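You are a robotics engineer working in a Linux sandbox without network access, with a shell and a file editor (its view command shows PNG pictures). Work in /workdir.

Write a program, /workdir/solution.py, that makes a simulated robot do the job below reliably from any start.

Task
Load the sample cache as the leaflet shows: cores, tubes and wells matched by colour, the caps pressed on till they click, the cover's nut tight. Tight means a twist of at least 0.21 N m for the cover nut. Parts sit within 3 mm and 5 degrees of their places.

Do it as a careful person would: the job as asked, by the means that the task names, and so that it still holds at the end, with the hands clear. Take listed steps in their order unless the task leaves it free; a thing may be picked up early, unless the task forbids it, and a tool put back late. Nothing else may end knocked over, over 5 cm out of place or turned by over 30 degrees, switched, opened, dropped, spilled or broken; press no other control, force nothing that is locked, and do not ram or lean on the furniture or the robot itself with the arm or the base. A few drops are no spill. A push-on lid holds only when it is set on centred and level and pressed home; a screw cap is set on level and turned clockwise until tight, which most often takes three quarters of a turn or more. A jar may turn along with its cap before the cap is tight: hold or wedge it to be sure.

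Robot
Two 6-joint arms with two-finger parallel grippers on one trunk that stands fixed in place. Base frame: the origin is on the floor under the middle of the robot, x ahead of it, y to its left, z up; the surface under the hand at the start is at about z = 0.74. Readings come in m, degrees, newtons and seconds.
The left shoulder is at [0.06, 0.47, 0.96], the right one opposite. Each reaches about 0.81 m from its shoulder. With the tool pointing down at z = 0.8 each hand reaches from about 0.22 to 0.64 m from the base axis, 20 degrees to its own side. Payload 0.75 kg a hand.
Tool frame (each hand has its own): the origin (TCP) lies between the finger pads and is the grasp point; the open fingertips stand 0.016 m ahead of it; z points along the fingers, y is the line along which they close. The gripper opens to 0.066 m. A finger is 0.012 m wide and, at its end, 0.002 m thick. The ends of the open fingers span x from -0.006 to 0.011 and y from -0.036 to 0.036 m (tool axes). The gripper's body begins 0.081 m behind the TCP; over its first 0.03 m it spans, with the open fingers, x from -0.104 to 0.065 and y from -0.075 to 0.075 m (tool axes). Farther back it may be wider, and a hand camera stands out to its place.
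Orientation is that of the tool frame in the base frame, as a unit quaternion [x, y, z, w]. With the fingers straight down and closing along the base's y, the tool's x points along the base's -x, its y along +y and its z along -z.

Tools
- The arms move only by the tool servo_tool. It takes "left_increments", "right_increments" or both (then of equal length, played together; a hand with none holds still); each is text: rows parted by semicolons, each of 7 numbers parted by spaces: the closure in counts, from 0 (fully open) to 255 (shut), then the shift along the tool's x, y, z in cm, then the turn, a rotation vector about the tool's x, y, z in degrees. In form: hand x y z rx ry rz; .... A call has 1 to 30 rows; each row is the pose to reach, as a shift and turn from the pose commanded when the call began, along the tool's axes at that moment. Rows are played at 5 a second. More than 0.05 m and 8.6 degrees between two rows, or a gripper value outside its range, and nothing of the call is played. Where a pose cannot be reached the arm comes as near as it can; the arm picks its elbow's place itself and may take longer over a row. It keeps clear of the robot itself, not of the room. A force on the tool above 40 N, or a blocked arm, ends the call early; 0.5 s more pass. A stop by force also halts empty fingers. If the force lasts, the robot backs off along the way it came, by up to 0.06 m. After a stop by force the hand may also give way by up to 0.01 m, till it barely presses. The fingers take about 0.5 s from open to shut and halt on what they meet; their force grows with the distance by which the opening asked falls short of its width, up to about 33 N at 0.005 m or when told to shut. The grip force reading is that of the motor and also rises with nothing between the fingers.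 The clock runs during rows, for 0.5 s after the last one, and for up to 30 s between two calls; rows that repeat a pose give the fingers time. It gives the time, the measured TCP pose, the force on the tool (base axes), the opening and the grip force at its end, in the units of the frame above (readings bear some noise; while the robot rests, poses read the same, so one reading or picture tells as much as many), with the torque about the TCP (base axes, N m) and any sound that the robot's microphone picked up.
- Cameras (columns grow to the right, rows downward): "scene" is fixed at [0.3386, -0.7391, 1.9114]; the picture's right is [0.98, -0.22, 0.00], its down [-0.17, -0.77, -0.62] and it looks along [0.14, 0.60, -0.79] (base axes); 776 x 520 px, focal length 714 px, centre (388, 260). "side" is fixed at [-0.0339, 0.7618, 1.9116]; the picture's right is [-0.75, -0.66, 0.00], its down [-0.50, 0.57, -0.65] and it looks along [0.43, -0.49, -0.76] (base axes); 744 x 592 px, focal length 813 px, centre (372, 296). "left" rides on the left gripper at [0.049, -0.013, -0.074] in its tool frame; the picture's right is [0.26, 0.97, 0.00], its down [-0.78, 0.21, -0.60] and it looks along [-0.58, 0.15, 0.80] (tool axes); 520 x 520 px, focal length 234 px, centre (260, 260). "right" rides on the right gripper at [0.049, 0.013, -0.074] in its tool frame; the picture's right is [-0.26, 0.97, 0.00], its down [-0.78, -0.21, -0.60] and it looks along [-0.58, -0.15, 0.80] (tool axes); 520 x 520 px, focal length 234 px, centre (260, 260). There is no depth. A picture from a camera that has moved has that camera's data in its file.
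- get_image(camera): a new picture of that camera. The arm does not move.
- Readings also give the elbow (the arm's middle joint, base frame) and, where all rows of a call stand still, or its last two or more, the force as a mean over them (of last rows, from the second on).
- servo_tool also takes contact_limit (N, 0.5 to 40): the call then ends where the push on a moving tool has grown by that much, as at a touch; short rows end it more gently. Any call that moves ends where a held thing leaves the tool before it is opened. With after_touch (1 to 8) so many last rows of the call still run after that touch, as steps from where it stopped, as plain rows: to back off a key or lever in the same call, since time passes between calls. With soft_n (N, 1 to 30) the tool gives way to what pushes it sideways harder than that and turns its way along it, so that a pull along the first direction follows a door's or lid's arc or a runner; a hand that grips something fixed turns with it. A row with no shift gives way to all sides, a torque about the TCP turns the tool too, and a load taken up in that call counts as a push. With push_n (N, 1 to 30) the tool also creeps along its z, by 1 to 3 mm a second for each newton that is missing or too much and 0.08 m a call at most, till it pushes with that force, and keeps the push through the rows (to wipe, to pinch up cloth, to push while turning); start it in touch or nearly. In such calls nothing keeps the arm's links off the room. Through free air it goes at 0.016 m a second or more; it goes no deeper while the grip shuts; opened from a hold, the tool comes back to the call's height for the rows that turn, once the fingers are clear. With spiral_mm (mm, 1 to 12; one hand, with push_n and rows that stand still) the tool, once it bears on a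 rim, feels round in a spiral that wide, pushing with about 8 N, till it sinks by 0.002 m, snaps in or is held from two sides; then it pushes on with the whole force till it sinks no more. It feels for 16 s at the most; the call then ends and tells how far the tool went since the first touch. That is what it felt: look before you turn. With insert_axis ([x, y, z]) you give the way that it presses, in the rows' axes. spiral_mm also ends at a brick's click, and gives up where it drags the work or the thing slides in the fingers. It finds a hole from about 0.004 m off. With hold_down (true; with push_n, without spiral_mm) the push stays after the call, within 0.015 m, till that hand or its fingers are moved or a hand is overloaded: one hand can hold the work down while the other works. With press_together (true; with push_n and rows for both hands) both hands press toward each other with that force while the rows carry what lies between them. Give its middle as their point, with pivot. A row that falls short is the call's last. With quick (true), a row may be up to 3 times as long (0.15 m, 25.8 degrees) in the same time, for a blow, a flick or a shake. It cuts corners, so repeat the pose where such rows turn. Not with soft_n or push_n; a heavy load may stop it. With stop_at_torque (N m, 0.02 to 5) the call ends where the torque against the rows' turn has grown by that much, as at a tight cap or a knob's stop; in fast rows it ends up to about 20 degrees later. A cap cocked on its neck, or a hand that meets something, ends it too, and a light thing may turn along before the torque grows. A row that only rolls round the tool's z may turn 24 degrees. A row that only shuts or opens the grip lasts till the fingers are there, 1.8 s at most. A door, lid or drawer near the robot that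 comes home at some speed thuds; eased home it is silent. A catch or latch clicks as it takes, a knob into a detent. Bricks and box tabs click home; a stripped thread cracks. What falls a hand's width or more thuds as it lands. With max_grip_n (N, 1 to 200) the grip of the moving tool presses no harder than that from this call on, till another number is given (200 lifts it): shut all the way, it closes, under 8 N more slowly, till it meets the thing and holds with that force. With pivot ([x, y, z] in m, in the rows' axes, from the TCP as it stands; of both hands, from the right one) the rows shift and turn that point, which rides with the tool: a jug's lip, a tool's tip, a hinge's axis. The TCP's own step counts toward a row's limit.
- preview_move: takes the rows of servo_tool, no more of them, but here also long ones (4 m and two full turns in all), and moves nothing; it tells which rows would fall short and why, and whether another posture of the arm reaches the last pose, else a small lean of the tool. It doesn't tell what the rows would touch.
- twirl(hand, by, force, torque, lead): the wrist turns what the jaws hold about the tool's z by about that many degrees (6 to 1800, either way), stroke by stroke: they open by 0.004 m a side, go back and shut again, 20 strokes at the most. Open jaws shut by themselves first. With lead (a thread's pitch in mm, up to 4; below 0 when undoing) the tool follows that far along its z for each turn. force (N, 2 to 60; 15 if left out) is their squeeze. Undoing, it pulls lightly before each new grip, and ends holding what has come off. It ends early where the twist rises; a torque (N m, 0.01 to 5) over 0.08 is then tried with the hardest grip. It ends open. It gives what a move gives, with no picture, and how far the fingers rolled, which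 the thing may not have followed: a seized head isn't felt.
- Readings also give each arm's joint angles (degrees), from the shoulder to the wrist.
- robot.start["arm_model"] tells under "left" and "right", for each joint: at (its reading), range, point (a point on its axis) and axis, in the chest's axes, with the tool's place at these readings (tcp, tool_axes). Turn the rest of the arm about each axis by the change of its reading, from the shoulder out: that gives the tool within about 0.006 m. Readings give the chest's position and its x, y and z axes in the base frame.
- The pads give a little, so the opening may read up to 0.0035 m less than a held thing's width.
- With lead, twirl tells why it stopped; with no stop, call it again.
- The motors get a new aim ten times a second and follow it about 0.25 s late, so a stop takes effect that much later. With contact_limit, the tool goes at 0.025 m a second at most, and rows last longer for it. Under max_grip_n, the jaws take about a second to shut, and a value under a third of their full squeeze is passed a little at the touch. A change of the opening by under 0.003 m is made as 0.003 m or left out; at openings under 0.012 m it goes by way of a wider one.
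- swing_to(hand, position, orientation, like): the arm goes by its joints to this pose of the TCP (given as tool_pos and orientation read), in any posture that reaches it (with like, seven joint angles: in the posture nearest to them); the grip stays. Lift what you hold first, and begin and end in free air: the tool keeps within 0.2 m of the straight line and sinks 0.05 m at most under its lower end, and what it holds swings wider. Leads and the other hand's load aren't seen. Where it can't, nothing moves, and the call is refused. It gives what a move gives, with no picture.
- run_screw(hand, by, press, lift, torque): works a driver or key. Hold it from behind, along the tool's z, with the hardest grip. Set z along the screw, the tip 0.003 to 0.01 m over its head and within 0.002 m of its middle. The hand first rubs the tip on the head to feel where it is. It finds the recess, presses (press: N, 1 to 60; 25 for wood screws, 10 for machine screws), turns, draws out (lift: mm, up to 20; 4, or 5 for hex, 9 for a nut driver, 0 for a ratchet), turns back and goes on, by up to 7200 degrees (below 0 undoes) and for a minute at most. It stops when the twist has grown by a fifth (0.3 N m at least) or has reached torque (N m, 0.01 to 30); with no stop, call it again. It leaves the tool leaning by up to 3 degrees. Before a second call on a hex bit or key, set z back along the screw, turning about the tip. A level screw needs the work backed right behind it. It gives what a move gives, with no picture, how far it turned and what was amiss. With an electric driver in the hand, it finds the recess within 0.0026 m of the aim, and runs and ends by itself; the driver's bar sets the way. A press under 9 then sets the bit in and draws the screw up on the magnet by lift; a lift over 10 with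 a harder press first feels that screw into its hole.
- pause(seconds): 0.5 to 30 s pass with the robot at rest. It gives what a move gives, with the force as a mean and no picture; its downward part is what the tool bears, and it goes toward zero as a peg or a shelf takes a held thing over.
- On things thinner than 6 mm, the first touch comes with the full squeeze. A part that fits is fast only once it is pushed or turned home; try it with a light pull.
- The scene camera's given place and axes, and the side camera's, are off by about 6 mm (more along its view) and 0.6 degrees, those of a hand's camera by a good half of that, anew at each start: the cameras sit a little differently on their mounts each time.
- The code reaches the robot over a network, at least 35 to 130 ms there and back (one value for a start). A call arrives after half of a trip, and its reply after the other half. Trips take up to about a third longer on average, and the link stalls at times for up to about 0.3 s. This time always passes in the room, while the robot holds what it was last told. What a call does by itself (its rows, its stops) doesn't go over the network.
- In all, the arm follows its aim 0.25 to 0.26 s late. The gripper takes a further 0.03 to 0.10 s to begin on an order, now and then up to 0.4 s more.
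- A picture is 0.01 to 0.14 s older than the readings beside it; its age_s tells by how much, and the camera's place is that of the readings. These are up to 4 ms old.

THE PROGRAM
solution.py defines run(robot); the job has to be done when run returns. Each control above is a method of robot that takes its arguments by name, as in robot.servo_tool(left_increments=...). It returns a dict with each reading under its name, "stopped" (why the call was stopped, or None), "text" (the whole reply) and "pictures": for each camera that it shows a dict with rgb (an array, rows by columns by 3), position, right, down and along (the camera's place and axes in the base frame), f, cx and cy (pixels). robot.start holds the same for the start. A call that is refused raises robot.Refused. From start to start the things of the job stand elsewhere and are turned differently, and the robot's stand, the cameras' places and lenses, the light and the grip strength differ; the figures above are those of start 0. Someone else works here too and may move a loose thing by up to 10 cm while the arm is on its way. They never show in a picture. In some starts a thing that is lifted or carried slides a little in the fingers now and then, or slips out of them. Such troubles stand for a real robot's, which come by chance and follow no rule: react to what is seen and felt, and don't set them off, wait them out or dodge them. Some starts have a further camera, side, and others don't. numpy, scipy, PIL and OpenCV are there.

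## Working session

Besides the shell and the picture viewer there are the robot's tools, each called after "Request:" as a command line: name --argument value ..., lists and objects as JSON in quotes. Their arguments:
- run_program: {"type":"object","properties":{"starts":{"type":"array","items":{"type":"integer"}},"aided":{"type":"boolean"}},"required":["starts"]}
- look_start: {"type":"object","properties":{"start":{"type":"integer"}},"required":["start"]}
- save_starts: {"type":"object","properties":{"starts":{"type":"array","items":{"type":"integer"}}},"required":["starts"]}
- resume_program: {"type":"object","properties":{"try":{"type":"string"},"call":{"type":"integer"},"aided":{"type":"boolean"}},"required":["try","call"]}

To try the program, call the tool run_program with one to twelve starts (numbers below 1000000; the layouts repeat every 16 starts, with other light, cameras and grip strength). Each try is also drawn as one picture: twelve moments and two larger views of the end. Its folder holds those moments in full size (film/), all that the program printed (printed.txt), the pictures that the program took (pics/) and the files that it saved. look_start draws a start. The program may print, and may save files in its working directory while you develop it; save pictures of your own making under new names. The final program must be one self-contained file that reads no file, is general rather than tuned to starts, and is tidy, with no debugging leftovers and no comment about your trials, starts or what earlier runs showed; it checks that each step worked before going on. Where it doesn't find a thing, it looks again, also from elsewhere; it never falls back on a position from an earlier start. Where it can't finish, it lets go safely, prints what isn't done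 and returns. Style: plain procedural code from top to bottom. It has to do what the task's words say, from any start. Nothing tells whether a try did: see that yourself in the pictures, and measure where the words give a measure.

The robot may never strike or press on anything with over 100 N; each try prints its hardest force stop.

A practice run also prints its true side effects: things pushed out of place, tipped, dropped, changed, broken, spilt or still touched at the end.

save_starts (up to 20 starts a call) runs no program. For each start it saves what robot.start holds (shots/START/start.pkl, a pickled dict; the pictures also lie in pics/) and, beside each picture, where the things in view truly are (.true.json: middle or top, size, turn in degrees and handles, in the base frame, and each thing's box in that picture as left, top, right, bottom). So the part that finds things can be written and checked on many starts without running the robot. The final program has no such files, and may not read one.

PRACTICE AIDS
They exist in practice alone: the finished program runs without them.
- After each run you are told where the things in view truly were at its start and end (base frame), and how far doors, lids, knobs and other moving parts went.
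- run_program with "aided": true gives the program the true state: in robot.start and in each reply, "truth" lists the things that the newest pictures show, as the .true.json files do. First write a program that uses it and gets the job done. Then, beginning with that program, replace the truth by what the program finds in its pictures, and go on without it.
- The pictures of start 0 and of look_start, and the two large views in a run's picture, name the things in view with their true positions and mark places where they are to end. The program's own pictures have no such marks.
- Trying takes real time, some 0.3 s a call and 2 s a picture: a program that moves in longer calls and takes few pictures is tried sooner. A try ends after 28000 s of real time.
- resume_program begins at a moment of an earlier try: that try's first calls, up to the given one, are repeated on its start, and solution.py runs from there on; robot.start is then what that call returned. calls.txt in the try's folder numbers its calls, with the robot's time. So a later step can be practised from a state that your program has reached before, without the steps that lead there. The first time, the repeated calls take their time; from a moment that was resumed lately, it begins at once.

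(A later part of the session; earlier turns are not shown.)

```bash
cd /workdir && sed -n 860,1280p solution.py
```

```text
# ---------------------------------------------------------------- finding the parts

# With the table's colour set to TABLE_RGB, a mark is a few ranges of log red to green, log blue to green and log light.
TABLE_RGB = np.array([108, 130, 112])
MARKS = {"table": [((-0.38, -0.07), (-0.33, 0.03), (3.6, 5.6))],
         "wood": [((0.08, 0.42), (-0.9, -0.22), (3.9, 9))],
         "pale": [((-0.09, 0.12), (-0.26, 0.14), (4.4, 9))],
         "black": [((-0.1, 0.12), (-0.22, 0.14), (0, 4.7)), ((-0.15, 0.45), (-0.7, 0.14), (0, 4.05)), ((-0.35, 0), (-0.38, 0.14), (0, 3.6))],
         "green": [((-1.3, -0.1), (-1.1, -0.4), (3.2, 9))],
         "red": [((0.62, 2), (-1, -0.1), (3.2, 4.65))],
         "brass": [((-0.1, 0.6), (-3, -0.9), (3.2, 9))],
         "blue": [((-0.9, -0.25), (0.3, 1), (3.8, 9))],
         "hollow": [((-9, 9), (-9, 9), (0, 4.05))]}

# The coloured stretch of each kind: radius, bottom, top.
PAINTED = {kind: np.array(row) * MM for kind, row in {"tube": (9.6, 0, 59.3), "core": (5.8, 0, 58), "cap": (12, 0, 23.8),
                                                      "spacer": (7.9, 0, 61.3), "cover": (12.5, 4, 16.3), "nut": (15.5, 4, 16)}.items()}

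# Test points on a cylinder's picture: shares of its half length, of its radius sideways and lengthways, and of a margin likewise.
ON_FLANK = [(a, b, -np.sqrt(1 - b * b), 0, 0) for a in (-0.85, -0.42, 0, 0.42, 0.85) for b in (-0.62, 0, 0.62)]
ON_END = [(1, 0.68 * np.cos(angle), 0.68 * np.sin(angle), 0, 0) for angle in np.arange(0, 360, 60) * DEG]
BESIDE = [(a, s, 0, s, 0) for a in (-0.8, -0.27, 0.27, 0.8) for s in (-1, 1)] + [(s, b, 0.9 * s, 0, s) for s in (-1, 1) for b in (-0.4, 0.4)]


def balance(views):
    """Set each camera's colour balance by the table."""
    points = np.insert(plan_grid((0.25, -0.3), (0.68, 0.3), 5 * MM), 2, TABLE_Z, -1)
    for hand in HANDS:
        seen = np.vstack([sample(view["rgb"], project(view, points))[sample(view["free"], project(view, points)) > 0.99]
                          for view in views if view["hand"] == hand])
        arm[hand]["gain"] = TABLE_RGB / np.median(seen[(seen[:, 1] > 1.05 * seen[:, 0]) & (seen[:, 1] > seen[:, 2])], 0)


def marked(view, mark, pixels):
    """How well these pixels have the colour of this mark, from 0 to 1."""
    if mark not in view:
        smooth = cv2.GaussianBlur(view["rgb"].astype(np.float32), (0, 0), 0.6)
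        r, g, b = np.moveaxis(np.log(smooth * arm[view["hand"]]["gain"] + 8), -1, 0)
        inside = [[np.minimum(tone - low, high - tone) / soft
                   for tone, (low, high), soft in zip((r - g, b - g, (r + g + b) / 3), ranges, (0.07, 0.12, 0.35))] for ranges in MARKS[mark]]
        view[mark] = (np.clip(0.5 + np.min(inside, 1).max(0), 0, 1) * view["free"] * 255).astype(np.uint8)
    return sample(view[mark], pixels) / 255


def mark_of(part):
    return part["colour"] or {"cap": "pale", "spacer": "brass", "cover": "blue", "nut": "black"}[part["kind"]]


def map_ground(views):
    """Note where bare table and where wood shows; of the two wooden things, the narrow one is the higher."""
    grid = plan_grid(MAP_LOW, MAP_HIGH, MAP_CELL)
    table, wood, seen = np.zeros((3,) + grid.shape[:2])
    for view in views:
        table += marked(view, "table", project(view, np.insert(grid, 2, TABLE_Z, -1))) > 0.7
        pixels = project(view, np.insert(grid, 2, BOARD_Z, -1))
        wood += marked(view, "wood", pixels)
        seen += sample(view["free"], pixels)
    table = table >= np.where(seen > 3.5, 2, 1)
    labels, count = ndimage.label(ndimage.binary_opening((wood > 0.45 * seen) & ~table, iterations=2))
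    ground = np.where(table, TABLE_Z, np.nan)
    for label in range(1, count + 1):
        cells = np.argwhere(labels == label)[:, ::-1].astype(np.int32)
        if len(cells) * MAP_CELL ** 2 > 0.009:
            area = cv2.fillConvexPoly(np.zeros(table.shape, np.uint8), cv2.convexHull(cells), 1)
            ground[(area > 0) & ~table] = HOLDER_Z if min(cv2.minAreaRect(cells)[1]) * MAP_CELL < 0.165 else BOARD_Z
    room["unknown"] = np.isnan(ground)
    room["ground"] = ground[tuple(ndimage.distance_transform_edt(room["unknown"], return_indices=True)[1])]
    room["floor"] = room["ground"]


def map_heaps():
    """What is neither ground nor a known thing is taken for a heap that rises from its edge."""
    grid = plan_grid(MAP_LOW, MAP_HIGH, MAP_CELL)
    for body, p, axes in bodies():
        for z in (0.005, 0.015, 0.025):
            room["unknown"] &= distance_to(np.insert(grid, 2, TABLE_Z + z, -1), body, p, axes) > 4 * MM
    depth = ndimage.distance_transform_edt(ndimage.binary_opening(np.pad(room["unknown"], 9, "edge"), iterations=2))[9:-9, 9:-9]
    room["floor"] = np.maximum(ndimage.maximum_filter(room["ground"], 3), TABLE_Z + np.minimum(1.5 * depth * MAP_CELL, 0.09))
    room["floor"][grid[..., 0] < PLATFORM_X] = PLATFORM_Z


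def mask_known(views, skip=None):
    """Give each view a mask of the pixels that no known thing explains."""
    for view in views:
        view["open"] = view["free"].copy()
        for body, p, axes in bodies(skip):
            for piece in body[1:] if body is BODIES["cover"] else body:
                corners = p + body_points([piece + [0, 0, 1.5 * MM, 0, 1.5 * MM]]) @ axes.T
                if ((corners - view["eye"]) @ view["axes"][:, 2]).min() > 0.02:
                    cv2.fillConvexPoly(view["open"], cv2.convexHull(np.rint(project(view, corners)).astype(np.int32)), 0)


def blobs(views, marks, low, high):
    """For each mark, the places between two corners where the views agree on a small patch of it."""
    cell = 4 * MM
    grid = np.stack(np.meshgrid(*[np.arange(a, b, cell) for a, b in zip(low, high)], indexing="ij"), -1)
    totals, seen = np.zeros((len(marks),) + grid.shape[:3], np.float32), 1
    for view in views:
        pixels = project(view, grid).astype(np.float32)
        shown = sample(view["open"], pixels)
        seen = seen + shown
        for total, mark in zip(totals, marks):
            total += marked(view, mark, pixels) * shown
    found = {}
    for total, mark in zip(totals, marks):
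        share = total / seen
        patch = ndimage.gaussian_filter(share, 0.8) - ndimage.uniform_filter(share, (15, 15, 1))
        peaks = (patch == ndimage.maximum_filter(patch, (7, 7, 15))) & (patch > 0.15)
        found[mark] = grid[peaks][np.argsort(-patch[peaks])][:6]
    return found


def likeness(views, part, middles, directions):
    """For many poses at once: how much more the part's colour shows inside its outline than outside."""
    radius, bottom, top = PAINTED[part["kind"]]
    a, b, c, d, e = np.array(ON_FLANK + ON_END + BESIDE).T[:, None, :, None]
    total, seen = 0, 0.25
    for view in views:
        sight = unit(view["eye"] - middles)
        slant = (sight * directions).sum(1, keepdims=True)
        toward, slant = directions * np.copysign(1, slant), np.abs(slant)
        side = unit(np.cross(toward, sight) + 1e-9)
        spine = middles[:, None] + a * (top - bottom) / 2 * toward[:, None]
        pixels = project(view, spine + (b * radius + d * 3 * MM) * side[:, None]
                         + (c * radius * slant[:, None] + e * 3 * MM) * np.cross(sight, side)[:, None])
        shown = sample(view["open"], pixels) * ~sunk(spine, view["eye"])
        values = marked(view, mark_of(part), pixels) * shown
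        values, shown = (np.array([piece.mean(1) for piece in np.split(x, [len(ON_FLANK), -len(BESIDE)], 1)]) for x in (values, shown))
        flank, end = 2 * (top - bottom) * np.sqrt(1.001 - slant[:, 0] ** 2), np.pi * radius * slant[:, 0]
        inside, share = ((flank * x[0] + end * x[1] * (part["kind"] != "tube")) / (flank + end) for x in (values, shown))
        weight = share * shown[2] * (0.25 / np.linalg.norm(view["eye"] - middles, axis=1)) ** 2
        total, seen = total + weight * (inside / (share + 0.05) - values[2] / (shown[2] + 0.05)), seen + weight
    return total / seen


def nearest_views(views, p, count):
    showing = [view for view in views if sample(view["free"], project(view, p)[None])[0] > 0.9]
    return sorted(showing, key=lambda view: np.linalg.norm(view["eye"] - p))[:count]


def best_likeness(views, part, place):
    """The resting pose near a place that looks most like the part, standing if in doubt: likeness, middle and direction."""
    chance = np.random.default_rng(0)
    radius, bottom, top = PAINTED[part["kind"]]
    views, found = nearest_views(views, place, 7), [(0, place, UP)]
    for tilt in (0, 1) if views else ():
        middles, directions = place[None], UP[None]
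        for shift, swerve in ((0.008, 5), (0.005, 0.25), (0.003, 0.12), (0.0015, 0.06)):
            picks = chance.integers(len(middles), size=400 if tilt else 120)
            directions = unit(directions[picks] + tilt * swerve * chance.normal(size=(len(picks), 3)))
            middles = middles[picks] + shift * (chance.normal(size=(len(picks), 3)) + chance.normal(size=(len(picks), 1)) * directions)
            under = np.abs(directions[:, 2]) * (top + bottom) / 2 + radius * np.hypot(*directions[:, :2].T)
            rest = floor_at(middles) + 2 * MM if tilt else np.minimum(floor_at(middles, "ground"), BOARD_Z)
            middles[:, 2] = np.clip(middles[:, 2], TABLE_Z + under, rest + under)
            scores = likeness(views, part, middles, directions)
            best = np.argsort(-scores)[:12]
            middles, directions = middles[best], directions[best]
        found.append((scores[best[0]] - 0.06 * tilt, middles[0], directions[0]))
    return max(found, key=lambda entry: entry[0])


def right_way_round(views, part, p, axes):
    """From -1 to 1: whether a tube's pale neck, or a cap's dark mouth, is at the end where this pose has it."""
    if part["kind"] not in ("tube", "cap"):
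        return 0
    total, seen = np.zeros(2), np.full(2, 0.2)
    for view in views:
        sight = unit(view["eye"] - p) @ axes
        if part["kind"] == "tube":
            front = [9 * MM * about_z(angle * DEG) @ unit(sight * [1, 1, 0]) for angle in (-35, -12, 12, 35)]
            ends = np.array([[z * MM * UP + out for z in zs for out in front] for zs in ((63, 67), (3, 7))])
            mark, level, weights = "pale", 0, np.full(2, min(np.hypot(*sight[:2]), 0.7) ** 2)
        else:
            ends = np.array([[z * UP + 4 * MM * spin[:, 0] for spin in SPINS[::6]] for z in (0, LENGTH["cap"])])
            mark, level, weights = "hollow", 0.5, np.clip(np.array([-1, 1]) * sight[2] - 0.2, 0, 0.5)
        points = p + ends @ axes.T
        pixels = project(view, points)
        weights *= (sample(view["free"], pixels) * ~sunk(points, view["eye"])).min(1)
        total, seen = total + weights * (marked(view, mark, pixels).mean(1) - level), seen + weights
    return (total / seen) @ [1, -1]


def fit_shape(views, part, p, axes, spread, reaches):
    """Fit a part's outline where the other things do not hide it; the cover's disc is clear."""
    blocks = [(body[1:] if body is BODIES["cover"] else body, place, turned) for body, place, turned in bodies(part)]
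    fit = fit_edges(views, SHAPES[part["kind"]], p, axes, spread, reaches, blocks)
    fit["score"] = fit["support"] * fit["count"] / (fit["count"] + 10) + 0.3 * right_way_round(views, part, fit["p"], fit["axes"])
    return fit


def fit_loose(views, part, p, axes, shift, reaches):
    """Fit a part that rests somewhere; a tall one that stands is taken to stand nearly plumb."""
    stands = abs(axes[2, 2]) > np.cos(4 * DEG) and LENGTH[part["kind"]] > 0.02
    tilt = np.eye(3) * (0.7 if stands else 7) * DEG
    spread = np.block([[np.diag([shift, shift, 2 * MM]), np.cross(axes[:, 2] * LENGTH[part["kind"]] / 2, tilt).T], [0 * tilt, tilt]])
    fit = fit_shape(views, part, p, axes, spread, reaches)
    fit["score"] -= 30 * max(TABLE_Z - 2 * MM - (fit["p"] + body_points(BODIES[part["kind"]]) @ fit["axes"].T)[:, 2].min(), 0)
    return fit


def settle(views, part, middle, direction):
    """The best fit of a part whose coloured stretch lies about here and about this way."""
    kind, (radius, bottom, top) = part["kind"], PAINTED[part["kind"]]
    views, direction, half = nearest_views(views, middle, 4), direction * np.copysign(1, direction[2]), (bottom + top) / 2
    ground = floor_at(middle, "ground")
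    if kind == "cap":
        starts = [(np.r_[middle[:2], ground + radius], way) for way in [UP, -UP] + [spin[:, 0] for spin in SPINS[::2]]]
    elif kind in ("cover", "nut"):
        starts = [(middle, way) for way in [UP] + [spin @ about_y(20 * DEG)[:, 2] for spin in SPINS[::6]]]
    elif direction[2] > 0.8:
        starts = [(np.r_[middle[:2], z + half], UP) for z in (TABLE_Z, BOARD_Z, HOLDER_Z) if z <= max(ground, BOARD_Z)] + [(middle, direction)]
    else:
        ways = (direction, -direction) if kind == "tube" else (direction,)
        starts = [(middle + slide * MM * way, unit(way + pitch * UP)) for way in ways for slide, pitch in ((0, 0), (-5, 0), (5, 0), (0, -0.2), (0, 0.2))]
    fits = [fit_loose(views, part, place - way * half, axes_along(way), 3 * MM, (6, 4, 2.5, 1.5, 1.5)) for place, way in starts]
    return max(fits, key=lambda fit: fit["score"] + 0.04 * fit["axes"][2, 2])


def find_parts(views, low=(0.2, -0.48), high=(0.73, 0.56)):
    """Look between two corners for the parts whose place is not known, for the plainest first."""
    for least in (1.4, 1.2, 1.0):
        wanted = [part for part in parts if part["frame"] is None]
        if not wanted or not views:
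            return
        mask_known(views)
        places = blobs(views, sorted({mark_of(part) for part in wanted}), [*low, TABLE_Z + 0.006], [*high, TABLE_Z + 0.08])
        finds = []
        for sort, part in {(part["kind"], part["colour"]): part for part in wanted}.items():
            poses = sorted((best_likeness(views, part, place) for place in places[mark_of(part)]), key=lambda entry: -entry[0])
            for score, middle, direction in poses[:5 if part["kind"] == "cap" else 3]:
                if score > max(least - 1.1, 0.2):
                    fit = settle(views, part, middle, direction)
                    finds.append((score + fit["score"], fit, sort))
        for score, fit, sort in sorted(finds, key=lambda find: -find[0]):
            part = next((part for part in wanted if part["frame"] is None and (part["kind"], part["colour"]) == sort), None)
            middle = fit["p"] + fit["axes"][:, 2] * LENGTH[sort[0]] / 2
            apart = all(distance_to(middle, *solid) > 3 * MM for solid in bodies())
            if part and score > least and apart:
                put(part, "room", fit["p"], fit["axes"])


def middle_of(part):
    p, axes = part_pose(part)
    return p + axes[:, 2] * LENGTH[part["kind"]] / 2


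def refit_loose(views, part):
    """Measure a loose part anew in close views; tells whether it is still about where it was."""
    mask_known(views, part)
    score, middle, direction = best_likeness(views, part, middle_of(part))
    fit = fit_loose(views, part, part["p"], part["axes"], 4 * MM, (9, 6, 4, 2.5, 1.5, 1.5))
    other = settle(views, part, middle, direction)
    fit = other if other["score"] > fit["score"] + 0.06 else fit
    if fit["score"] + min(score, 0.4) < 0.8:
        return False
    put(part, "room", fit["p"], fit["axes"])
    return True


def refit_held(views, part):
    """Measure how a part sits between the fingers; it may have slid or swung in their plane."""
    tip, tool = pose(part["frame"])
    grip, (p, axes) = tip + tool @ GRIP_POINT, part_pose(part)
    stubby = part["kind"] in ("cap", "nut")
    tilt = tool * np.array([1, 1 if stubby else 4, 1]) * DEG
    spread = np.block([[tool * np.array([2.5, 0.8, 2.5]) * MM, np.cross(tilt.T, p - grip).T], [0 * tilt, tilt]])
    fits = []
    for angle in (0, -6, 6, -12, 12, -20, 20, -30, 30):
        swung = turn(tool[:, 1] * angle * DEG)
        for slide in (0, -5, -10) if abs(angle) in (0, 12) else (0,):
            fit = fit_shape(views, part, grip + swung @ (p - grip + slide * MM * axes[:, 2]), swung @ axes, spread, (8, 5, 3, 2, 1.5, 1.5))
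            fits.append(dict(fit, score=fit["score"] - 0.08 * (angle != 0) - 0.05 * (slide != 0)))
    fit = max(fits, key=lambda fit: fit["score"])
    if fit["support"] > 0.45:
        put(part, part["frame"], fit["p"], fit["axes"])
    return fit["support"] > 0.45


# ---------------------------------------------------------------- the base

# Camera places (for the left hand; mirrored for the right) with the hand's heading and lean, to see all of the table.
SURVEY = (((0.26, 0.20, 1.05), -10, 8), ((0.28, 0.02, 1.05), 0, 14), ((0.35, 0.03, 0.98), 0, 10), ((0.38, 0, 0.99), -5, 35),
          ((0.37, 0.11, 1.0), 0, 30), ((0.36, 0.20, 0.98), -10, 6), ((0.48, 0.22, 0.99), -18, 18), ((0.36, 0.25, 1.0), 0, 28),
          ((0.50, 0.39, 0.99), -30, 14), ((0.36, 0.39, 1.0), -12, 27))
# Heading, lean and roll of the hand for the looks at the base that calibrate an arm.
CALIBRATION = ((0, 0, 0), (50, 30, 0), (0, 15, -90), (0, 30, -155), (0, 55, 0), (-50, 30, 0), (0, 15, 140))


def survey(hand):
    """Pictures of this hand's half of the table."""
    views = []
    for eye, heading, lean in SURVEY:
        axes = tool_axes(SIDE[hand] * heading * DEG, lean * DEG)
        q = solve(hand, np.array(eye) * [1, SIDE[hand], 1] - axes @ CAMERA_PLACE[hand], axes)
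        if q is not None:
            travel(hand, q)
            views.append(look(hand))
            see_base(views[-1])
    return views


def calibrate_arm(hand):
    for heading, lean, roll in CALIBRATION:
        top = base_pose()[0] + BASE_HEIGHT * UP
        axes = tool_axes(heading_to(hand, top) + SIDE[hand] * heading * DEG, lean * DEG) @ about_z(SIDE[hand] * roll * DEG)
        q = solve(hand, top - (0.145 + 0.0006 * lean) * axes[:, 2], axes)
        if q is not None:
            travel(hand, q)
            see_base(look(hand))


def look_from(hand, target, swerve=0.0, distance=0.09, height=0.15, skip=None):
    """A view of the target from a place that the hand can get to, or None."""
    q = viewpoint(hand, target, heading_to(hand, target) + swerve, distance, height, skip)
    if q is None:
        return None
    travel(hand, q)
    return look(hand)


def nearer_hand(p):
    return "left" if p[1] > 0 else "right"


def find_base(hand, moved=False):
    """Look at the base afresh, and from farther off and with the other hand if it is not where it was."""
    for looker, swerve, far in ((hand, 0, 1), (hand, 0.6, 1.7), (OTHER[hand], 0, 1.7), (hand, -0.6, 1.7)):
        view = look_from(looker, base_pose()[0] + 0.05 * UP, swerve, 0.1 * far, 0.15 * far)
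        if view and see_base(view, moved):
            return True
    return False


def drag_way():
    """Points from the base to its home, over bare table and clear of the parts."""
    start = base_pose()[0]
    rim = 0.054 * np.array([spin[:, 0] for spin in SPINS])
    loose = [(BODIES[part["kind"]], *part_pose(part)) for part in parts if part["frame"] == "room"]
    gap = ndimage.distance_transform_edt(room["floor"] < TABLE_Z + 4 * MM) * MAP_CELL
    best = (-np.inf,)
    for bend in plan_grid((0.3, -0.2), (0.52, 0.26), 0.02).reshape(-1, 2):
        way = np.array([start, np.r_[bend, TABLE_Z], HOME])
        points = np.vstack([np.linspace(a, b, 14) for a, b in zip(way, way[1:])])[:, None] + rim
        cells = np.rint((points[..., :2] - MAP_LOW) / MAP_CELL).astype(int)
        least = gap[cells[..., 0], cells[..., 1]].min(1)
        for solid in loose:
            if np.linalg.norm(points[:, 0] - solid[1], axis=1).min() < 0.2:
                least = np.minimum(least, distance_to(points + 0.01 * UP, *solid).min(1))
        score = np.minimum(least, 0.02).mean() + np.minimum(least[2:], 0.015).min() - 0.04 * np.linalg.norm(np.diff(way, axis=0), axis=1).sum()
        if score > best[0]:
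            best = score, way
    way = best[1]
    return [start] + [p for a, b in zip(way, way[1:]) if np.linalg.norm(b - a) > 0.005
                      for p in np.linspace(a, b, int(np.linalg.norm(b - a) / 0.03) + 2)[1:]]


def drag_plan(way):
    """The hand and its joints along the way that hold the stud as low as there is room."""
    body, best = hand_points(0.02), (-np.inf, None, None)
    loose = [(BODIES[part["kind"]], *part_pose(part)) for part in parts if part["frame"] == "room"]
    for hand in HANDS:
        for height in (0.06, 0.075, 0.09, 0.105):
            for swerve in np.array([0, 20, -20, 40, -40]) * DEG:
                path = []
                for p in way:
                    lean = np.interp(np.linalg.norm((p - SHOULDER[hand])[:2]), [0.56, 0.73], [20, 45]) * DEG
                    axes = tool_axes(heading_to(hand, p) + swerve, lean)
                    path.append(solve(hand, p + height * UP + 2 * MM * axes[:, 2], axes))
                cost = 0.1 * height + 2 * MM * abs(swerve) + 0.02 * np.linalg.norm(way[0] - SHOULDER[hand])
                if all(q is not None for q in path) and 0.008 - cost > best[0]:
                    least = min(0.008, clearance(placed(hand, path[0], body), (bodies(), None)) + 2 * MM,
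                                *(clearance(placed(hand, q, body), (loose, None)) for q in path[1:]))
                    if least - cost > best[0]:
                        best = least - cost, hand, path
    return best[1:]


def drag_base():
    """Take the base by its stud and slide it towards its home, where both hands reach it from above."""
    way = drag_way()
    hand, path = drag_plan(way)
    if hand is None:
        return
    travel(hand, lifted(hand, path[0], 0.085))
    if not see_base(look(hand)) or np.linalg.norm(base_pose()[0] - way[0]) > 4 * MM:
        find_base(hand)
        return
    set_fingers(hand, 0.024)
    line(hand, *pose(hand, path[0]), step=0.012)
    set_fingers(hand, 0)
    lag = np.zeros(6)
    for q, last, p in zip(path[1:], way, way[1:]):
        if not 5 * MM < arm[hand]["opening"] < 11 * MM:
            break
        force = 10 * unit(p - last) + 5 * UP
        stopped = play(hand, [press(hand, q, pose(hand, q)[0], force, q - arm[hand]["q"]) + lag] * 2, step=0.008)["stopped"]
        lag[0] += 0.6 * (q - arm[hand]["q"])[0]
        if stopped:
            break
    relax(hand)
    p = pose(hand)[0]
    base_places.append(np.r_[p[:2], base_places[-1][2]])
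    set_fingers(hand, 0.024)
    rise(hand, TABLE_Z + 0.155 - p[2])
    set_fingers(hand, FULL_OPENING)
    find_base(hand, True)


def base_at_home():
    for _ in range(5):
        if np.linalg.norm(base_pose()[0] - HOME) < 0.025:
            return True
        drag_base()
    return np.linalg.norm(base_pose()[0] - HOME) < 0.05


# ---------------------------------------------------------------- taking stock


def take_stock(views):
    """Map the table and find all loose parts in these views."""
```

```bash
cd /workdir && sed -n 1280,1705p solution.py
```

```text
    """Map the table and find all loose parts in these views."""
    for part in parts:
        if part["frame"] == "room":
            part["frame"] = None
    balance([aim_view(view) for view in views])
    map_ground(views)
    find_parts(views)
    map_heaps()


def look_round():
    """Survey the table, and look more closely all over it if something is missing; gives the views."""
    views = survey("right") + survey("left")
    take_stock(views)
    if not base_places or any(part["frame"] is None for part in parts):
        for y in (-0.38, -0.2, -0.04, 0.04, 0.2, 0.38):
            for x in (0.3, 0.47, 0.64):
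                p = np.array([x, y, TABLE_Z])
                view = look_from(nearer_hand(p), p, 0.5 * np.sign(y), 0.07, 0.22)
                if view:
                    see_base(view)
                    views.append(view)
        take_stock(views)
    return views


# ---------------------------------------------------------------- where parts go

# For each kind, in mm over the table: its foot when seated, the mouth that it passes, and how far over the seat it may be let go.
SEATS = {"tube": (8, 32.5, (0, 5, 10, 15)), "core": (30, 78.4, (10, 14, 18, 24)), "cap": (67.3, 78.4, (0,)),
         "spacer": (32, 125, (5, 15, 25, 35)), "cover": (93.3, 125, (0,)), "nut": (118.5, 125, (0,))}


def seat_of(part):
    p, axes = base_pose()
    return p + axes @ WELLS.get(part.get("well"), np.zeros(3)) + SEATS[part["kind"]][0] * MM * UP


def seat_targets(part):
    drops = SEATS[part["kind"]][2]
    return [(0.1 * (drop - drops[0]) * MM, seat_of(part) + drop * MM * UP, np.eye(3)) for drop in drops]


def free_spots(part):
    """For each hand, a place on bare table near it with much room round it."""
    grid = np.insert(plan_grid((0.27, -0.34), (0.44, 0.34), 0.01), 2, TABLE_Z, -1)
    cells = np.rint((grid[..., :2] - MAP_LOW) / MAP_CELL).astype(int)
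    gap = (ndimage.distance_transform_edt(room["floor"] < TABLE_Z + 4 * MM) * MAP_CELL)[cells[..., 0], cells[..., 1]]
    for solid in bodies(part):
        gap = np.minimum(gap, distance_to(grid + 0.01 * UP, *solid))
    scores = [np.minimum(gap, 0.1) - 0.2 * np.linalg.norm(grid[..., :2] - [0.36, 0.19 * SIDE[hand]], axis=-1) for hand in HANDS]
    return [grid.reshape(-1, 3)[score.argmax()] for score in scores]


def stand_targets(part):
    return [(0, spot, np.eye(3)) for spot in free_spots(part)]


def lay_targets(part):
    """Poses on its side, best with the foot pointing away from the nearer shoulder."""
    targets = []
    for spot in free_spots(part):
        for swerve in np.arange(-90, 91, 30) * DEG:
            direction = -about_z(heading_to(nearer_hand(spot), spot) + swerve)[:, 0]
            foot = spot + WIDTH[part["kind"]] / 2 * UP - direction * LENGTH[part["kind"]] / 2
            targets.append((0.8 * MM * abs(swerve), foot, axes_along(direction)))
    return targets


def steepest(part):
    """How far the hand may lean when it seats this part."""
    return 30 if part["kind"] == "cap" else 55


def plan_for(part):
    """A way to pick a part: to its seat if that can be, else to stand it near by, else to lay it down the better way round."""
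    plan = plan_move(part, seat_targets(part), range(-steepest(part), steepest(part) + 1, 5))
    plan = plan or plan_move(part, stand_targets(part), range(-55, 56, 5))
    return plan or plan_move(part, lay_targets(part), [lean * sign for lean in range(40, 141, 10) for sign in (1, -1)])


def goal_for(part):
    """For a held part: whether it can go to its seat, and the joints that bring it there or else onto the table."""
    hand, around = part["frame"], (bodies(part), None)
    if -part["axes"][2, 2] > np.cos((steepest(part) + 4) * DEG):
        q = drop_pose(hand, part["kind"], part, seat_targets(part), around)[1]
        if q is not None:
            return True, q
    q = drop_pose(hand, part["kind"], part, stand_targets(part), around)[1]
    return False, drop_pose(hand, part["kind"], part, lay_targets(part), around)[1] if q is None else q


# ---------------------------------------------------------------- picking and placing


def holds(part):
    """Tells whether the fingers are still on the part; if not, its place is no longer known."""
    hand = part["frame"]
    if -7.5 * MM * (1 if part["kind"] == "nut" else 0.6) < arm[hand]["opening"] - WIDTH[part["kind"]] < 3 * MM:
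        return True
    part["frame"] = None
    set_fingers(hand, WIDTH[part["kind"]] + 14 * MM)
    rise(hand, 0.05)
    set_fingers(hand, FULL_OPENING)
    return False


def foot_at(part, q):
    p, axes = pose(part["frame"], q)
    return p + axes @ part["p"]


def close_in(hand, p, axes, step):
    """Go straight to a pose, and make up for what the soft joints fall short of it."""
    for _ in range(3):
        reply = line(hand, p, axes, step)
        if reply["stopped"] or np.linalg.norm((pose(hand)[0] - p) * [1, 1, 0.5]) < 0.9 * MM:
            break
    return not reply["stopped"]


def pick_up(part):
    kind, plan = part["kind"], plan_for(part)
    if plan is None:
        part["frame"] = None
        return
    hand = plan["hand"]
    set_fingers(hand, FULL_OPENING)
    views = [look_from(hand, middle_of(part), 0.6 * SIDE[hand], 0.08, 0.12, part)]
    if not travel(hand, lifted(hand, plan["q"], 0.045)):
        return
    if not refit_loose([view for view in views + [look(hand)] if view], part):
        part["frame"] = None
        return
    q = pick_pose(hand, part, plan["grip"], (bodies(part), None), near=plan["q"])[1]
    if q is None or np.linalg.norm(pose(hand, q)[0] - pose(hand, plan["q"])[0]) > 0.012:
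        return
    set_fingers(hand, WIDTH[kind] + 10 * MM)
    line(hand, *pose(hand, lifted(hand, q, 0.025)))
    reached = close_in(hand, *pose(hand, q), 0.008)
    if not reached or np.linalg.norm(pose(hand)[0] - pose(hand, q)[0]) > 5 * MM:
        rise(hand, 0.05)
        return
    set_fingers(hand, 0)
    put(part, hand, part["p"], part["axes"])
    along = unit(part["axes"][:, 2] * [1, 0, 1])
    middle = (part["p"] + part["axes"][:, 2] * ((GRIP_POINT - part["p"]) @ part["axes"][:, 2])) * [1, 0, 1]
    part.update(p=middle - along * ((GRIP_POINT - part["p"]) @ part["axes"][:, 2]), axes=axes_along(along))
    if holds(part):
        rise(hand, 0.03, 0.008)
        holds(part)


def bring_to(part, foot, direction):
    """The tool pose nearest to the present one that has the part's foot here and its axis this way."""
    now = part_pose(part)[1][:, 2]
    normal = np.cross(now, direction)
    axes = turn(unit(normal + 1e-12) * np.arctan2(np.linalg.norm(normal), now @ direction)) @ pose(part["frame"])[1]
    return foot - axes @ part["p"], axes


def over_seat(part, z):
    """The tool pose that has a held part plumb over its seat, with its foot so high; after misses, a little to each side in turn."""
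    aside = np.clip(part["misses"] - 1, 0, 3) * 0.6 * MM * about_z(part["misses"] * 137 * DEG)[:2, 0]
    return bring_to(part, np.r_[seat_of(part)[:2] + aside, z], UP)


def let_go(part, frame, wider):
    hand = part["frame"]
    place = part_pose(part)
    set_fingers(hand, WIDTH[part["kind"]] + wider)
    put(part, frame, *place)
    rise(hand, 0.04)
    set_fingers(hand, FULL_OPENING)


def put_down(part, q):
    """Set a held part on the table as these joints would."""
    hand = part["frame"]
    foot, direction = foot_at(part, q), pose(hand, q)[1] @ part["axes"][:, 2]
    if not travel(hand, lifted(hand, q, 0.03)) or not holds(part):
        return
    refit_held([look(hand)], part)
    if part_pose(part)[1][:, 2] @ direction < np.cos(8 * DEG):
        return
    line(hand, *bring_to(part, foot + 8 * MM * UP, direction), step=0.008)
    line(hand, *bring_to(part, foot - 0.5 * MM * UP, direction), step=0.003)
    if holds(part):
        let_go(part, "room", 14 * MM)


def set_aside(part):
    """Let a held part go just over a free place on the table, however it hangs."""
    hand = part["frame"]
    spot = free_spots(part)[HANDS.index(hand)]
    axes = tool_axes(heading_to(hand, spot), 0)
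    q = solve(hand, spot + (1 * MM - (hand_body(hand) @ axes.T)[:, 2].min()) * UP, axes)
    if q is not None:
        travel(hand, q)
    let_go(part, "room", 14 * MM)
    part["frame"] = None


def measure_over_base(part):
    """Find the base and the held part in the same two views, the holding hand's first; tells whether both were found."""
    hand, looker = part["frame"], OTHER[part["frame"]]
    foot, closing = part_pose(part)[0], pose(hand)[1][:, 1]
    swerve = np.clip(wrap(2 * (np.arctan2(closing[1], closing[0]) - heading_to(looker, foot))) / 2, -30 * DEG, 30 * DEG)
    side = look_from(looker, foot, swerve, 0.18, 0.11, part)
    views = [view for view in (look(hand), side) if view]
    first = next((view for view in views if see_base(view, True, False)), None)
    if first is None:
        find_base(looker, True)
        return False
    return holds(part) and refit_held([line_up(view) for view in views], part)


def press_cap(part):
    """Push a cap that sits on its tube's neck down till it clicks."""
    hand = part["frame"]
    for forces in ((8, 15, 20, 24), (12, 20, 25), (15, 22, 27)):
        for force in forces:
            q = solve(hand, *over_seat(part, part_pose(part)[0][2]), arm[hand]["q"])
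            reply = play(hand, [press(hand, arm[hand]["q"] if q is None else q, middle_of(part), -force * UP)] * 3, step=0.003)
            if clicked(reply):
                relax(hand)
                return True
        relax(hand)
    return False


def clicked(reply):
    return "snap" in reply["text"] or "click" in reply["text"]


def is_seated(part, hand):
    """Look whether a part that was let go stands at its seat; one that sticks above it counts as loose again."""
    kind = part["kind"]
    for looker, swerve in ((OTHER[hand], None), (hand, 0.7), (hand, -0.7)):
        view = look(looker) if swerve is None else look_from(looker, seat_of(part) + LENGTH[kind] * UP, swerve, 0.14, 0.1, part)
        if view is None:
            continue
        see_base(view, search=False)
        spread = np.r_[np.array([0.7, 0.7, 2]) * MM, [1.5 * DEG] * 3]
        fits = [fit_shape([aim_view(view)], part, seat_of(part) + lift * MM * UP, np.eye(3), spread, (4, 3, 2, 1.5)) for lift in (0, 6, 12, 18, 24, 30)]
        fit = max(fits, key=lambda fit: fit["score"] - 0.08 * (fit is not fits[0]))
        if fit["support"] > 0.5 and fit["count"] > 15 and abs(fit["p"][2] - seat_of(part)[2]) < 3 * MM:
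            put(part, "base", seat_of(part), np.eye(3))
            return True
    put(part, "room", fit["p"], fit["axes"]) if fit["support"] > 0.6 else part.update(frame=None)
    return False


def set_in(part, q):
    """Bring a held part over its seat, measure there, and lower it in."""
    hand, kind = part["frame"], part["kind"]
    mouth, end = TABLE_Z + SEATS[kind][1] * MM, foot_at(part, q)[2]
    over, was = lifted(hand, q, mouth + 0.012 - end), base_pose()[0]
    if np.linalg.norm((part_pose(part)[0] - seat_of(part))[:2]) > 0.01 or np.abs(arm[hand]["q"] - over).max() > 12 * DEG:
        if not travel(hand, lifted(hand, q, STUD_TOP + 0.012 - end)) or not holds(part):
            return
        if not see_base(look(hand), True):
            find_base(OTHER[hand], True)
        if np.linalg.norm(base_pose()[0] - was) > 5 * MM:
            return
    if line(hand, *pose(hand, over))["stopped"] or not measure_over_base(part):
        return

    goal = solve(hand, *over_seat(part, end), q)
    if goal is None or np.linalg.norm(pose(hand, goal)[0] - pose(hand, q)[0]) > 8 * MM or np.abs(goal - q).max() > 12 * DEG:
        return
    close_in(hand, *over_seat(part, mouth + 3 * MM), 0.005)
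    reply = line(hand, *over_seat(part, mouth - 7 * MM), step=0.004)
    if part_pose(part)[0][2] > mouth - 2.5 * MM:
        part["misses"] += 1
        rise(hand, 0.015, 0.005)
        return
    if kind == "cap":
        if not (clicked(reply) or press_cap(part)):
            rise(hand, 0.025, 0.004)
            return
    elif end < mouth - 8 * MM:
        reply = line(hand, *over_seat(part, end), step=0.008)
    let_go(part, "base", 7 * MM)
    is_seated(part, hand)


def mount(part):
    """Get a part from wherever it is to its seat; tells whether it is there."""
    searches = 0
    for _ in range(24):
        if part["frame"] == "base":
            return True
        if part["frame"] is None:
            searches += 1
            if searches > 3:
                return False
            look_round()
        elif part["frame"] == "room":
            if np.linalg.norm(base_pose()[0] - HOME) > 0.05:
                base_at_home()
            pick_up(part)
        elif holds(part):
            to_seat, q = goal_for(part)
            if q is None:
                set_aside(part)
            elif to_seat:
                set_in(part, q)
            else:
                put_down(part, q)
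    return part["frame"] == "base"


# ---------------------------------------------------------------- the nut

PITCH, NUT_DOWN_Z, TWIST = 1.25 * MM, TABLE_Z + 110 * MM, 0.35
STROKE = 150 * DEG


def round_nut(hand, foot, spin):
    """The joints that have the fingers round the nut from straight above, with the last joint at `spin`."""
    p = np.r_[base_pose()[0][:2], foot + 20 * MM]
    return np.r_[solve(hand, p, tool_axes(heading_to(hand, p), 0))[:5], spin]


def twist_home(hand):
    """Turn on in small steps till the twist is well over what counts as tight; tells whether it came."""
    for _ in range(16):
        reply = roll(hand, 3 * DEG, 1 * DEG)
        if reply[hand + "_moment"][2] > TWIST:
            return True
    return False


def tighten(nut):
    """Run the nut down its stud stroke by stroke and twist it home; tells whether it is down and tight."""
    hand = nearer_hand(base_pose()[0])
    foot, resisted, tight = seat_of(nut)[2], False, False
    travel(hand, round_nut(hand, foot + 0.04, -STROKE))
    if not see_base(look(hand), True) and not find_base(hand, True):
        return False
    set_fingers(hand, 0.043)
    travel(hand, round_nut(hand, foot + 0.03, -STROKE))
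    for _ in range(16):
        close_in(hand, *pose(hand, round_nut(hand, foot, -STROKE)), 0.008)
        set_fingers(hand, 0)
        if not 0.024 < arm[hand]["opening"] < 0.036:
            break
        if resisted:
            tight = twist_home(hand)
        else:
            reply = roll(hand, 2 * STROKE, 12 * DEG, stop_at_torque=0.2)
        resisted = not resisted and bool(reply["stopped"])
        foot = max(foot - PITCH * (arm[hand]["q"][5] + STROKE) / (2 * np.pi), NUT_DOWN_Z)
        set_fingers(hand, 0.043)
        if tight:
            break
        roll(hand, -STROKE - arm[hand]["aim"][5], 23 * DEG)
        if resisted:
            swing(hand, round_nut(hand, foot, -STROKE))
    set_fingers(hand, 0.043)
    rise(hand, 0.05)
    return tight and nut_is_down(nut, hand)


def nut_is_down(nut, hand):
    """Look from the side whether the nut has come down onto the cover."""
    foot = np.r_[base_pose()[0][:2], NUT_DOWN_Z]
    for swerve in (0.7, -0.7, 0):
        view = look_from(hand, foot, swerve, 0.14, 0.1, nut)
        if view and see_base(view, True):
            foot[:2] = base_pose()[0][:2]
            spread = np.r_[np.array([0.5, 0.5, 2]) * MM, [1 * DEG] * 3]
            fits = [fit_shape([aim_view(view)], nut, foot + lift * MM * UP, np.eye(3), spread, (4, 3, 2, 1.5)) for lift in (0, 3, 6, 9)]
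            fit = max(fits, key=lambda fit: fit["score"])
            if fit["support"] > 0.5 and fit["p"][2] < NUT_DOWN_Z + 2.5 * MM:
                return True
    return False


# ---------------------------------------------------------------- the job


def get_ready():
    """Find everything, bring the base within easy reach and calibrate both arms on it; tells whether that worked."""
    for hand in HANDS:
        park(hand)
    look_round()
    if not base_places or not base_at_home():
        return False
    for hand in HANDS:
        calibrate_arm(hand)
    look_round()
    return True


def load_cache():
    """Mount the parts in the leaflet's order, of each kind the handiest first; tells whether all are in place."""
    for kind in SEATS:
        waiting = [part for part in parts if part["kind"] == kind and part["frame"] != "base"]
        while waiting:
            part = min(waiting, key=lambda part: np.linalg.norm(part["p"] - HOME) + 1 - upright(part) if part["frame"] else 9)
            if kind in ("tube", "core", "cap"):
                taken = [other["well"] for other in parts if other["kind"] == kind and other["frame"] == "base"]
                part["well"] = part["colour"] or next(colour for colour in COLOURS if colour not in taken)
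            if not mount(part):
                return False
            waiting = [other for other in waiting if other is not part]
    return True


def run(robot):
    link["robot"] = robot
    note(robot.start)
    tight = get_ready() and load_cache() and tighten(parts[-1])
    for hand in HANDS:
        if load_of(hand):
            set_aside(load_of(hand))
        park(hand)
    missing = [" ".join(filter(None, (part["colour"], part["kind"]))) for part in parts if part["frame"] != "base"]
    if missing:
        print("Not done. Not in place: " + ", ".join(missing) + ".")
    elif not tight:
        print("Not done. The cover nut is not known to be tight.")
    else:
        print("The cache is loaded and its nut is tight.")
```

```bash
cd /workdir && cat > dev/unused.py <<'E'
import ast,sys,re
src=open('/workdir/solution.py').read(); t=ast.parse(src)
loads=[n.id for n in ast.walk(t) if isinstance(n,ast.Name) and isinstance(n.ctx,ast.Load)]
for n in t.body:
    if isinstance(n,ast.FunctionDef):
        if n.name not in loads and n.name!='run': print('unused function',n.name)
        st={m.id for m in ast.walk(n) if isinstance(m,ast.Name) and isinstance(m.ctx,ast.Store)}|{a.arg for a in n.args.args}
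        ld={m.id for m in ast.walk(n) if isinstance(m,ast.Name) and isinstance(m.ctx,ast.Load)}
        for v in st-ld-{'_'}: print('unused local',n.name,v)
    elif isinstance(n,ast.Assign):
        for m in ast.walk(n):
            if isinstance(m,ast.Name) and isinstance(m.ctx,ast.Store) and m.id not in loads: print('unused global',m.id)
for i,l in enumerate(src.split('\n')):
    if len(l)>135: print(i+1,len(l),l.strip()[:70])
E
python3 dev/unused.py; grep -n "say(\|DEBUG\|'dbg'\|checkpoint(\|link\['false'\]" src/*.py | cut -c1-170; cat dev/m4.py
```

```text
271 141 ("tube", COLOURS), ("core", COLOURS), ("cap", [None] * 3), ("spacer", 
321 137 sections = [[(x, side * (opening / 2 / MM + y), z) for x in (x0, x1) f
570 137 rings = {colour: mean_over(mark, 11.5 * MM, 15.5 * MM) - 0.5 * mean_ov
867 141 "black": [((-0.1, 0.12), (-0.22, 0.14), (0, 4.7)), ((-0.15, 0.45), (-0
876 136 "spacer": (7.9, 0, 61.3), "cover": (12.5, 4, 16.3), "nut": (15.5, 4, 1
881 141 BESIDE = [(a, s, 0, s, 0) for a in (-0.8, -0.27, 0.27, 0.8) for s in (
899 142 for tone, (low, high), soft in zip((r - g, b - g, (r + g + b) / 3), ra
1070 143 starts = [(np.r_[middle[:2], z + half], UP) for z in (TABLE_Z, BOARD_Z
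1073 153 starts = [(middle + slide * MM * way, unit(way + pitch * UP)) for way 
1130 139 fit = fit_shape(views, part, grip + swung @ (p - grip + slide * MM * a
1208 143 score = np.minimum(least, 0.02).mean() + np.minimum(least[2:], 0.015).
1524 152 fits = [fit_shape([aim_view(view)], part, seat_of(part) + lift * MM * 
1653 136 fits = [fit_shape([aim_view(view)], nut, foot + lift * MM * UP, np.eye
src/d.py:90:        say('    line up', view['hand'], (base_pose()[0] + BASE_HEIGHT * UP - fit["p"] - BASE_HEIGHT * fit["axes"][:, 2]) / MM)
src/e.py:58:    if best[2] < 10 * MM: say('  NOTE tight route', hand, round(best[2] / MM), link['robot'].n)
src/f.py:236:                    fit['dbg'] = np.array([least, score, fit['support'], score + fit['score']])
src/f.py:241:            if DEBUG and apart: say('     cand', sort, fit['dbg'], middle * 1000, fit['axes'][:, 2], 'free' if part else '')
src/f.py:242:            if not part and apart: link['false'] = max(link.get('false', 0), score)
src/f.py:244:                part['dbg'] = fit['dbg']
src/f.py:259:    say('  refit', round(score, 2), [(round(float(f["support"]), 2), round(float(f["score"]), 2), (f["p"] - part["p"]) / MM, f["axes"][:, 2]) for f in (fit, 
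src/f.py:281:    say('  held', [f is fit for f in fits].index(True), round(float(fit["support"]), 2), fit["count"], round(float(fit["score"]), 2), round(float(fits[0]["sc
src/h.py:15:    say('stock', stock_report())
src/h.py:108:    say('  LOST', arm[hand]["opening"])
src/h.py:125:        say('    off', (pose(hand)[0] - p) / MM)
src/h.py:134:        say('  NO PLAN')
src/h.py:138:    say('  plan', hand, plan['q'] / DEG, 'lean', round(np.arccos(-plan['grip']['axes'][2, 2]) / DEG), 'score', round(plan['score'] / MM, 1))
src/h.py:156:    say('  shut', arm[hand]['opening'])
src/h.py:193:    say('  put down', foot / MM, direction, q / DEG)
src/h.py:211:    say('  SET ASIDE', spot)
src/h.py:226:    say('  base', first and first['hand'], len(views), (base_places[-1] - base_places[-2]) / [MM, MM, DEG])
src/h.py:240:            say('   press', force, (part_pose(part)[0] - seat_of(part)) / MM, reply[hand + '_wrist_force'])
src/h.py:263:        say('  seated?', round(float(fit["support"]), 2), fit["count"], (fit["p"] - seat_of(part)) / MM, [round(float(f["score"]), 2) for f in fits])
src/h.py:280:            say('  NOTE base unseen from above', link['robot'].n)
src/h.py:286:    say('  ', tr(part))
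src/h.py:293:    say('   in', (part_pose(part)[0] - np.r_[seat_of(part)[:2], mouth - 7 * MM]) / MM, reply[hand + '_wrist_force'])
src/h.py:295:        say('   BLOCKED')
src/h.py:305:        say('   end', (part_pose(part)[0] - np.r_[seat_of(part)[:2], end]) / MM, reply[hand + '_wrist_force'])
src/h.py:308:    say('  ', tr(part))
src/h.py:315:        say('==', part['kind'], part['colour'], part['frame'], 'call', link['robot'].n); checkpoint()
src/i.py:19:        say('   twist', round(arm[hand]['q'][5] / DEG, 1), reply[hand + '_moment'], reply[hand + '_wrist_force'], arm[hand]['opening'], tr(parts[-1]))
src/i.py:45:        say('  stroke', round((arm[hand]['q'][5] + STROKE) / DEG), reply[hand + '_moment'], reply[hand + '_wrist_force'], arm[hand]['opening'], round(foot, 4)
src/i.py:67:            say('  down?', [(round(float(f['score']), 2), round((f['p'][2] - NUT_DOWN_Z) / MM, 1)) for f in fits])
NAMES={'red tube':('tube','red'),'green tube':('tube','green'),'black tube':('tube','black'),'red sandstone core':('core','red'),'green olivine core':('core','green'),'black basalt core':('core','black'),'seal cap':('cap',None),'brass spacer':('spacer',None),'cache cover':('cover',None),'cover nut':('nut',None)}
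DEBUG=False
def known():
    K=link.setdefault('known',{}); rs=[link['robot'].start] if not K else []
    for r in rs+[l[3] for l in LOG[link.get('kn',0):] if l[1]=='get_image']+[l[3] for l in LOG[-1:]]:
        for t in r.get('truth') or []:
            if t['name']=='seal cap': K.setdefault('caps',[]).append(t); K['caps']=K['caps'][-12:]
            else: K[t['name']]=t
    link['kn']=len(LOG); return K
def truth_of(part):
    K=known()
    if 'cache base' not in K or not part['frame']: return None
    off=np.r_[base_pose()[0][:2]-K['cache base']['centre'][:2],0]; c=middle_of(part)
    C=K.get('caps',[]) if part['kind']=='cap' else [t for n,t in K.items() if NAMES.get(n)==(part['kind'],part['colour'])]
    if not C: return None
    t=min(C,key=lambda t:np.linalg.norm(t['centre']+off-c)); return (t['centre']+off-c)/MM,t,K['cache base']
def tr(part):
    r=truth_of(part)
    return 'truth %s tilt %s z %s base %s %s'%(np.round(r[0],1),r[1]['tilt'],r[1]['foot_top_z'],r[2]['centre'][:2],r[2]['yaw']) if r else ''
def stock_report():
    out=[]
    for p in parts:
        r=truth_of(p) if base_places else None
        out.append('%s%s:%s'%((p['colour'] or '')[:1],p['kind'],p['frame'] and ('%.2f/%s'%(p['dbg'][3],'%.1f'%np.linalg.norm(r[0]) if r else '?') if p['frame']=='room' else p['frame'])))
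    return ' '.join(out)+' call %d'%link['robot'].n
def main():
    link['kn']=0
    if restore(): link['kn']=0; ok=True
    else: ok=get_ready()
    held=[p for p in parts if p['frame'] in HANDS]
    ok=ok and all(mount(p) for p in held) and load_cache()
    if ok:
        say('== tighten call',link['robot'].n); checkpoint(); ok=tighten(parts[-1])
    for hand in HANDS:
        if load_of(hand): set_aside(load_of(hand))
        park(hand)
    say('RESULT',ok,[(p['colour'],p['kind']) for p in parts if p['frame']!='base']); print('RESULT',ok)
```

```bash
cd /workdir && ls v | tail -30; ls start0/pics; ls runs | tail -20
```

```text
a.png
b.png
leaf.png
o1.txt
o2.txt
scenes0.png
scenes1.png
scenes2.png
scenes3.png
sides.png
000_left.json
000_left.png
000_right.json
000_right.png
000_scene.json
000_scene.png
000_side.json
000_side.png
010_start4
011_start23
011_start4
012_start23
013_start0
013_start1
013_start2
013_start4
014_start10
014_start11
014_start12
014_start13
014_start14
014_start15
014_start3
014_start5
014_start6
014_start7
014_start8
014_start9
```

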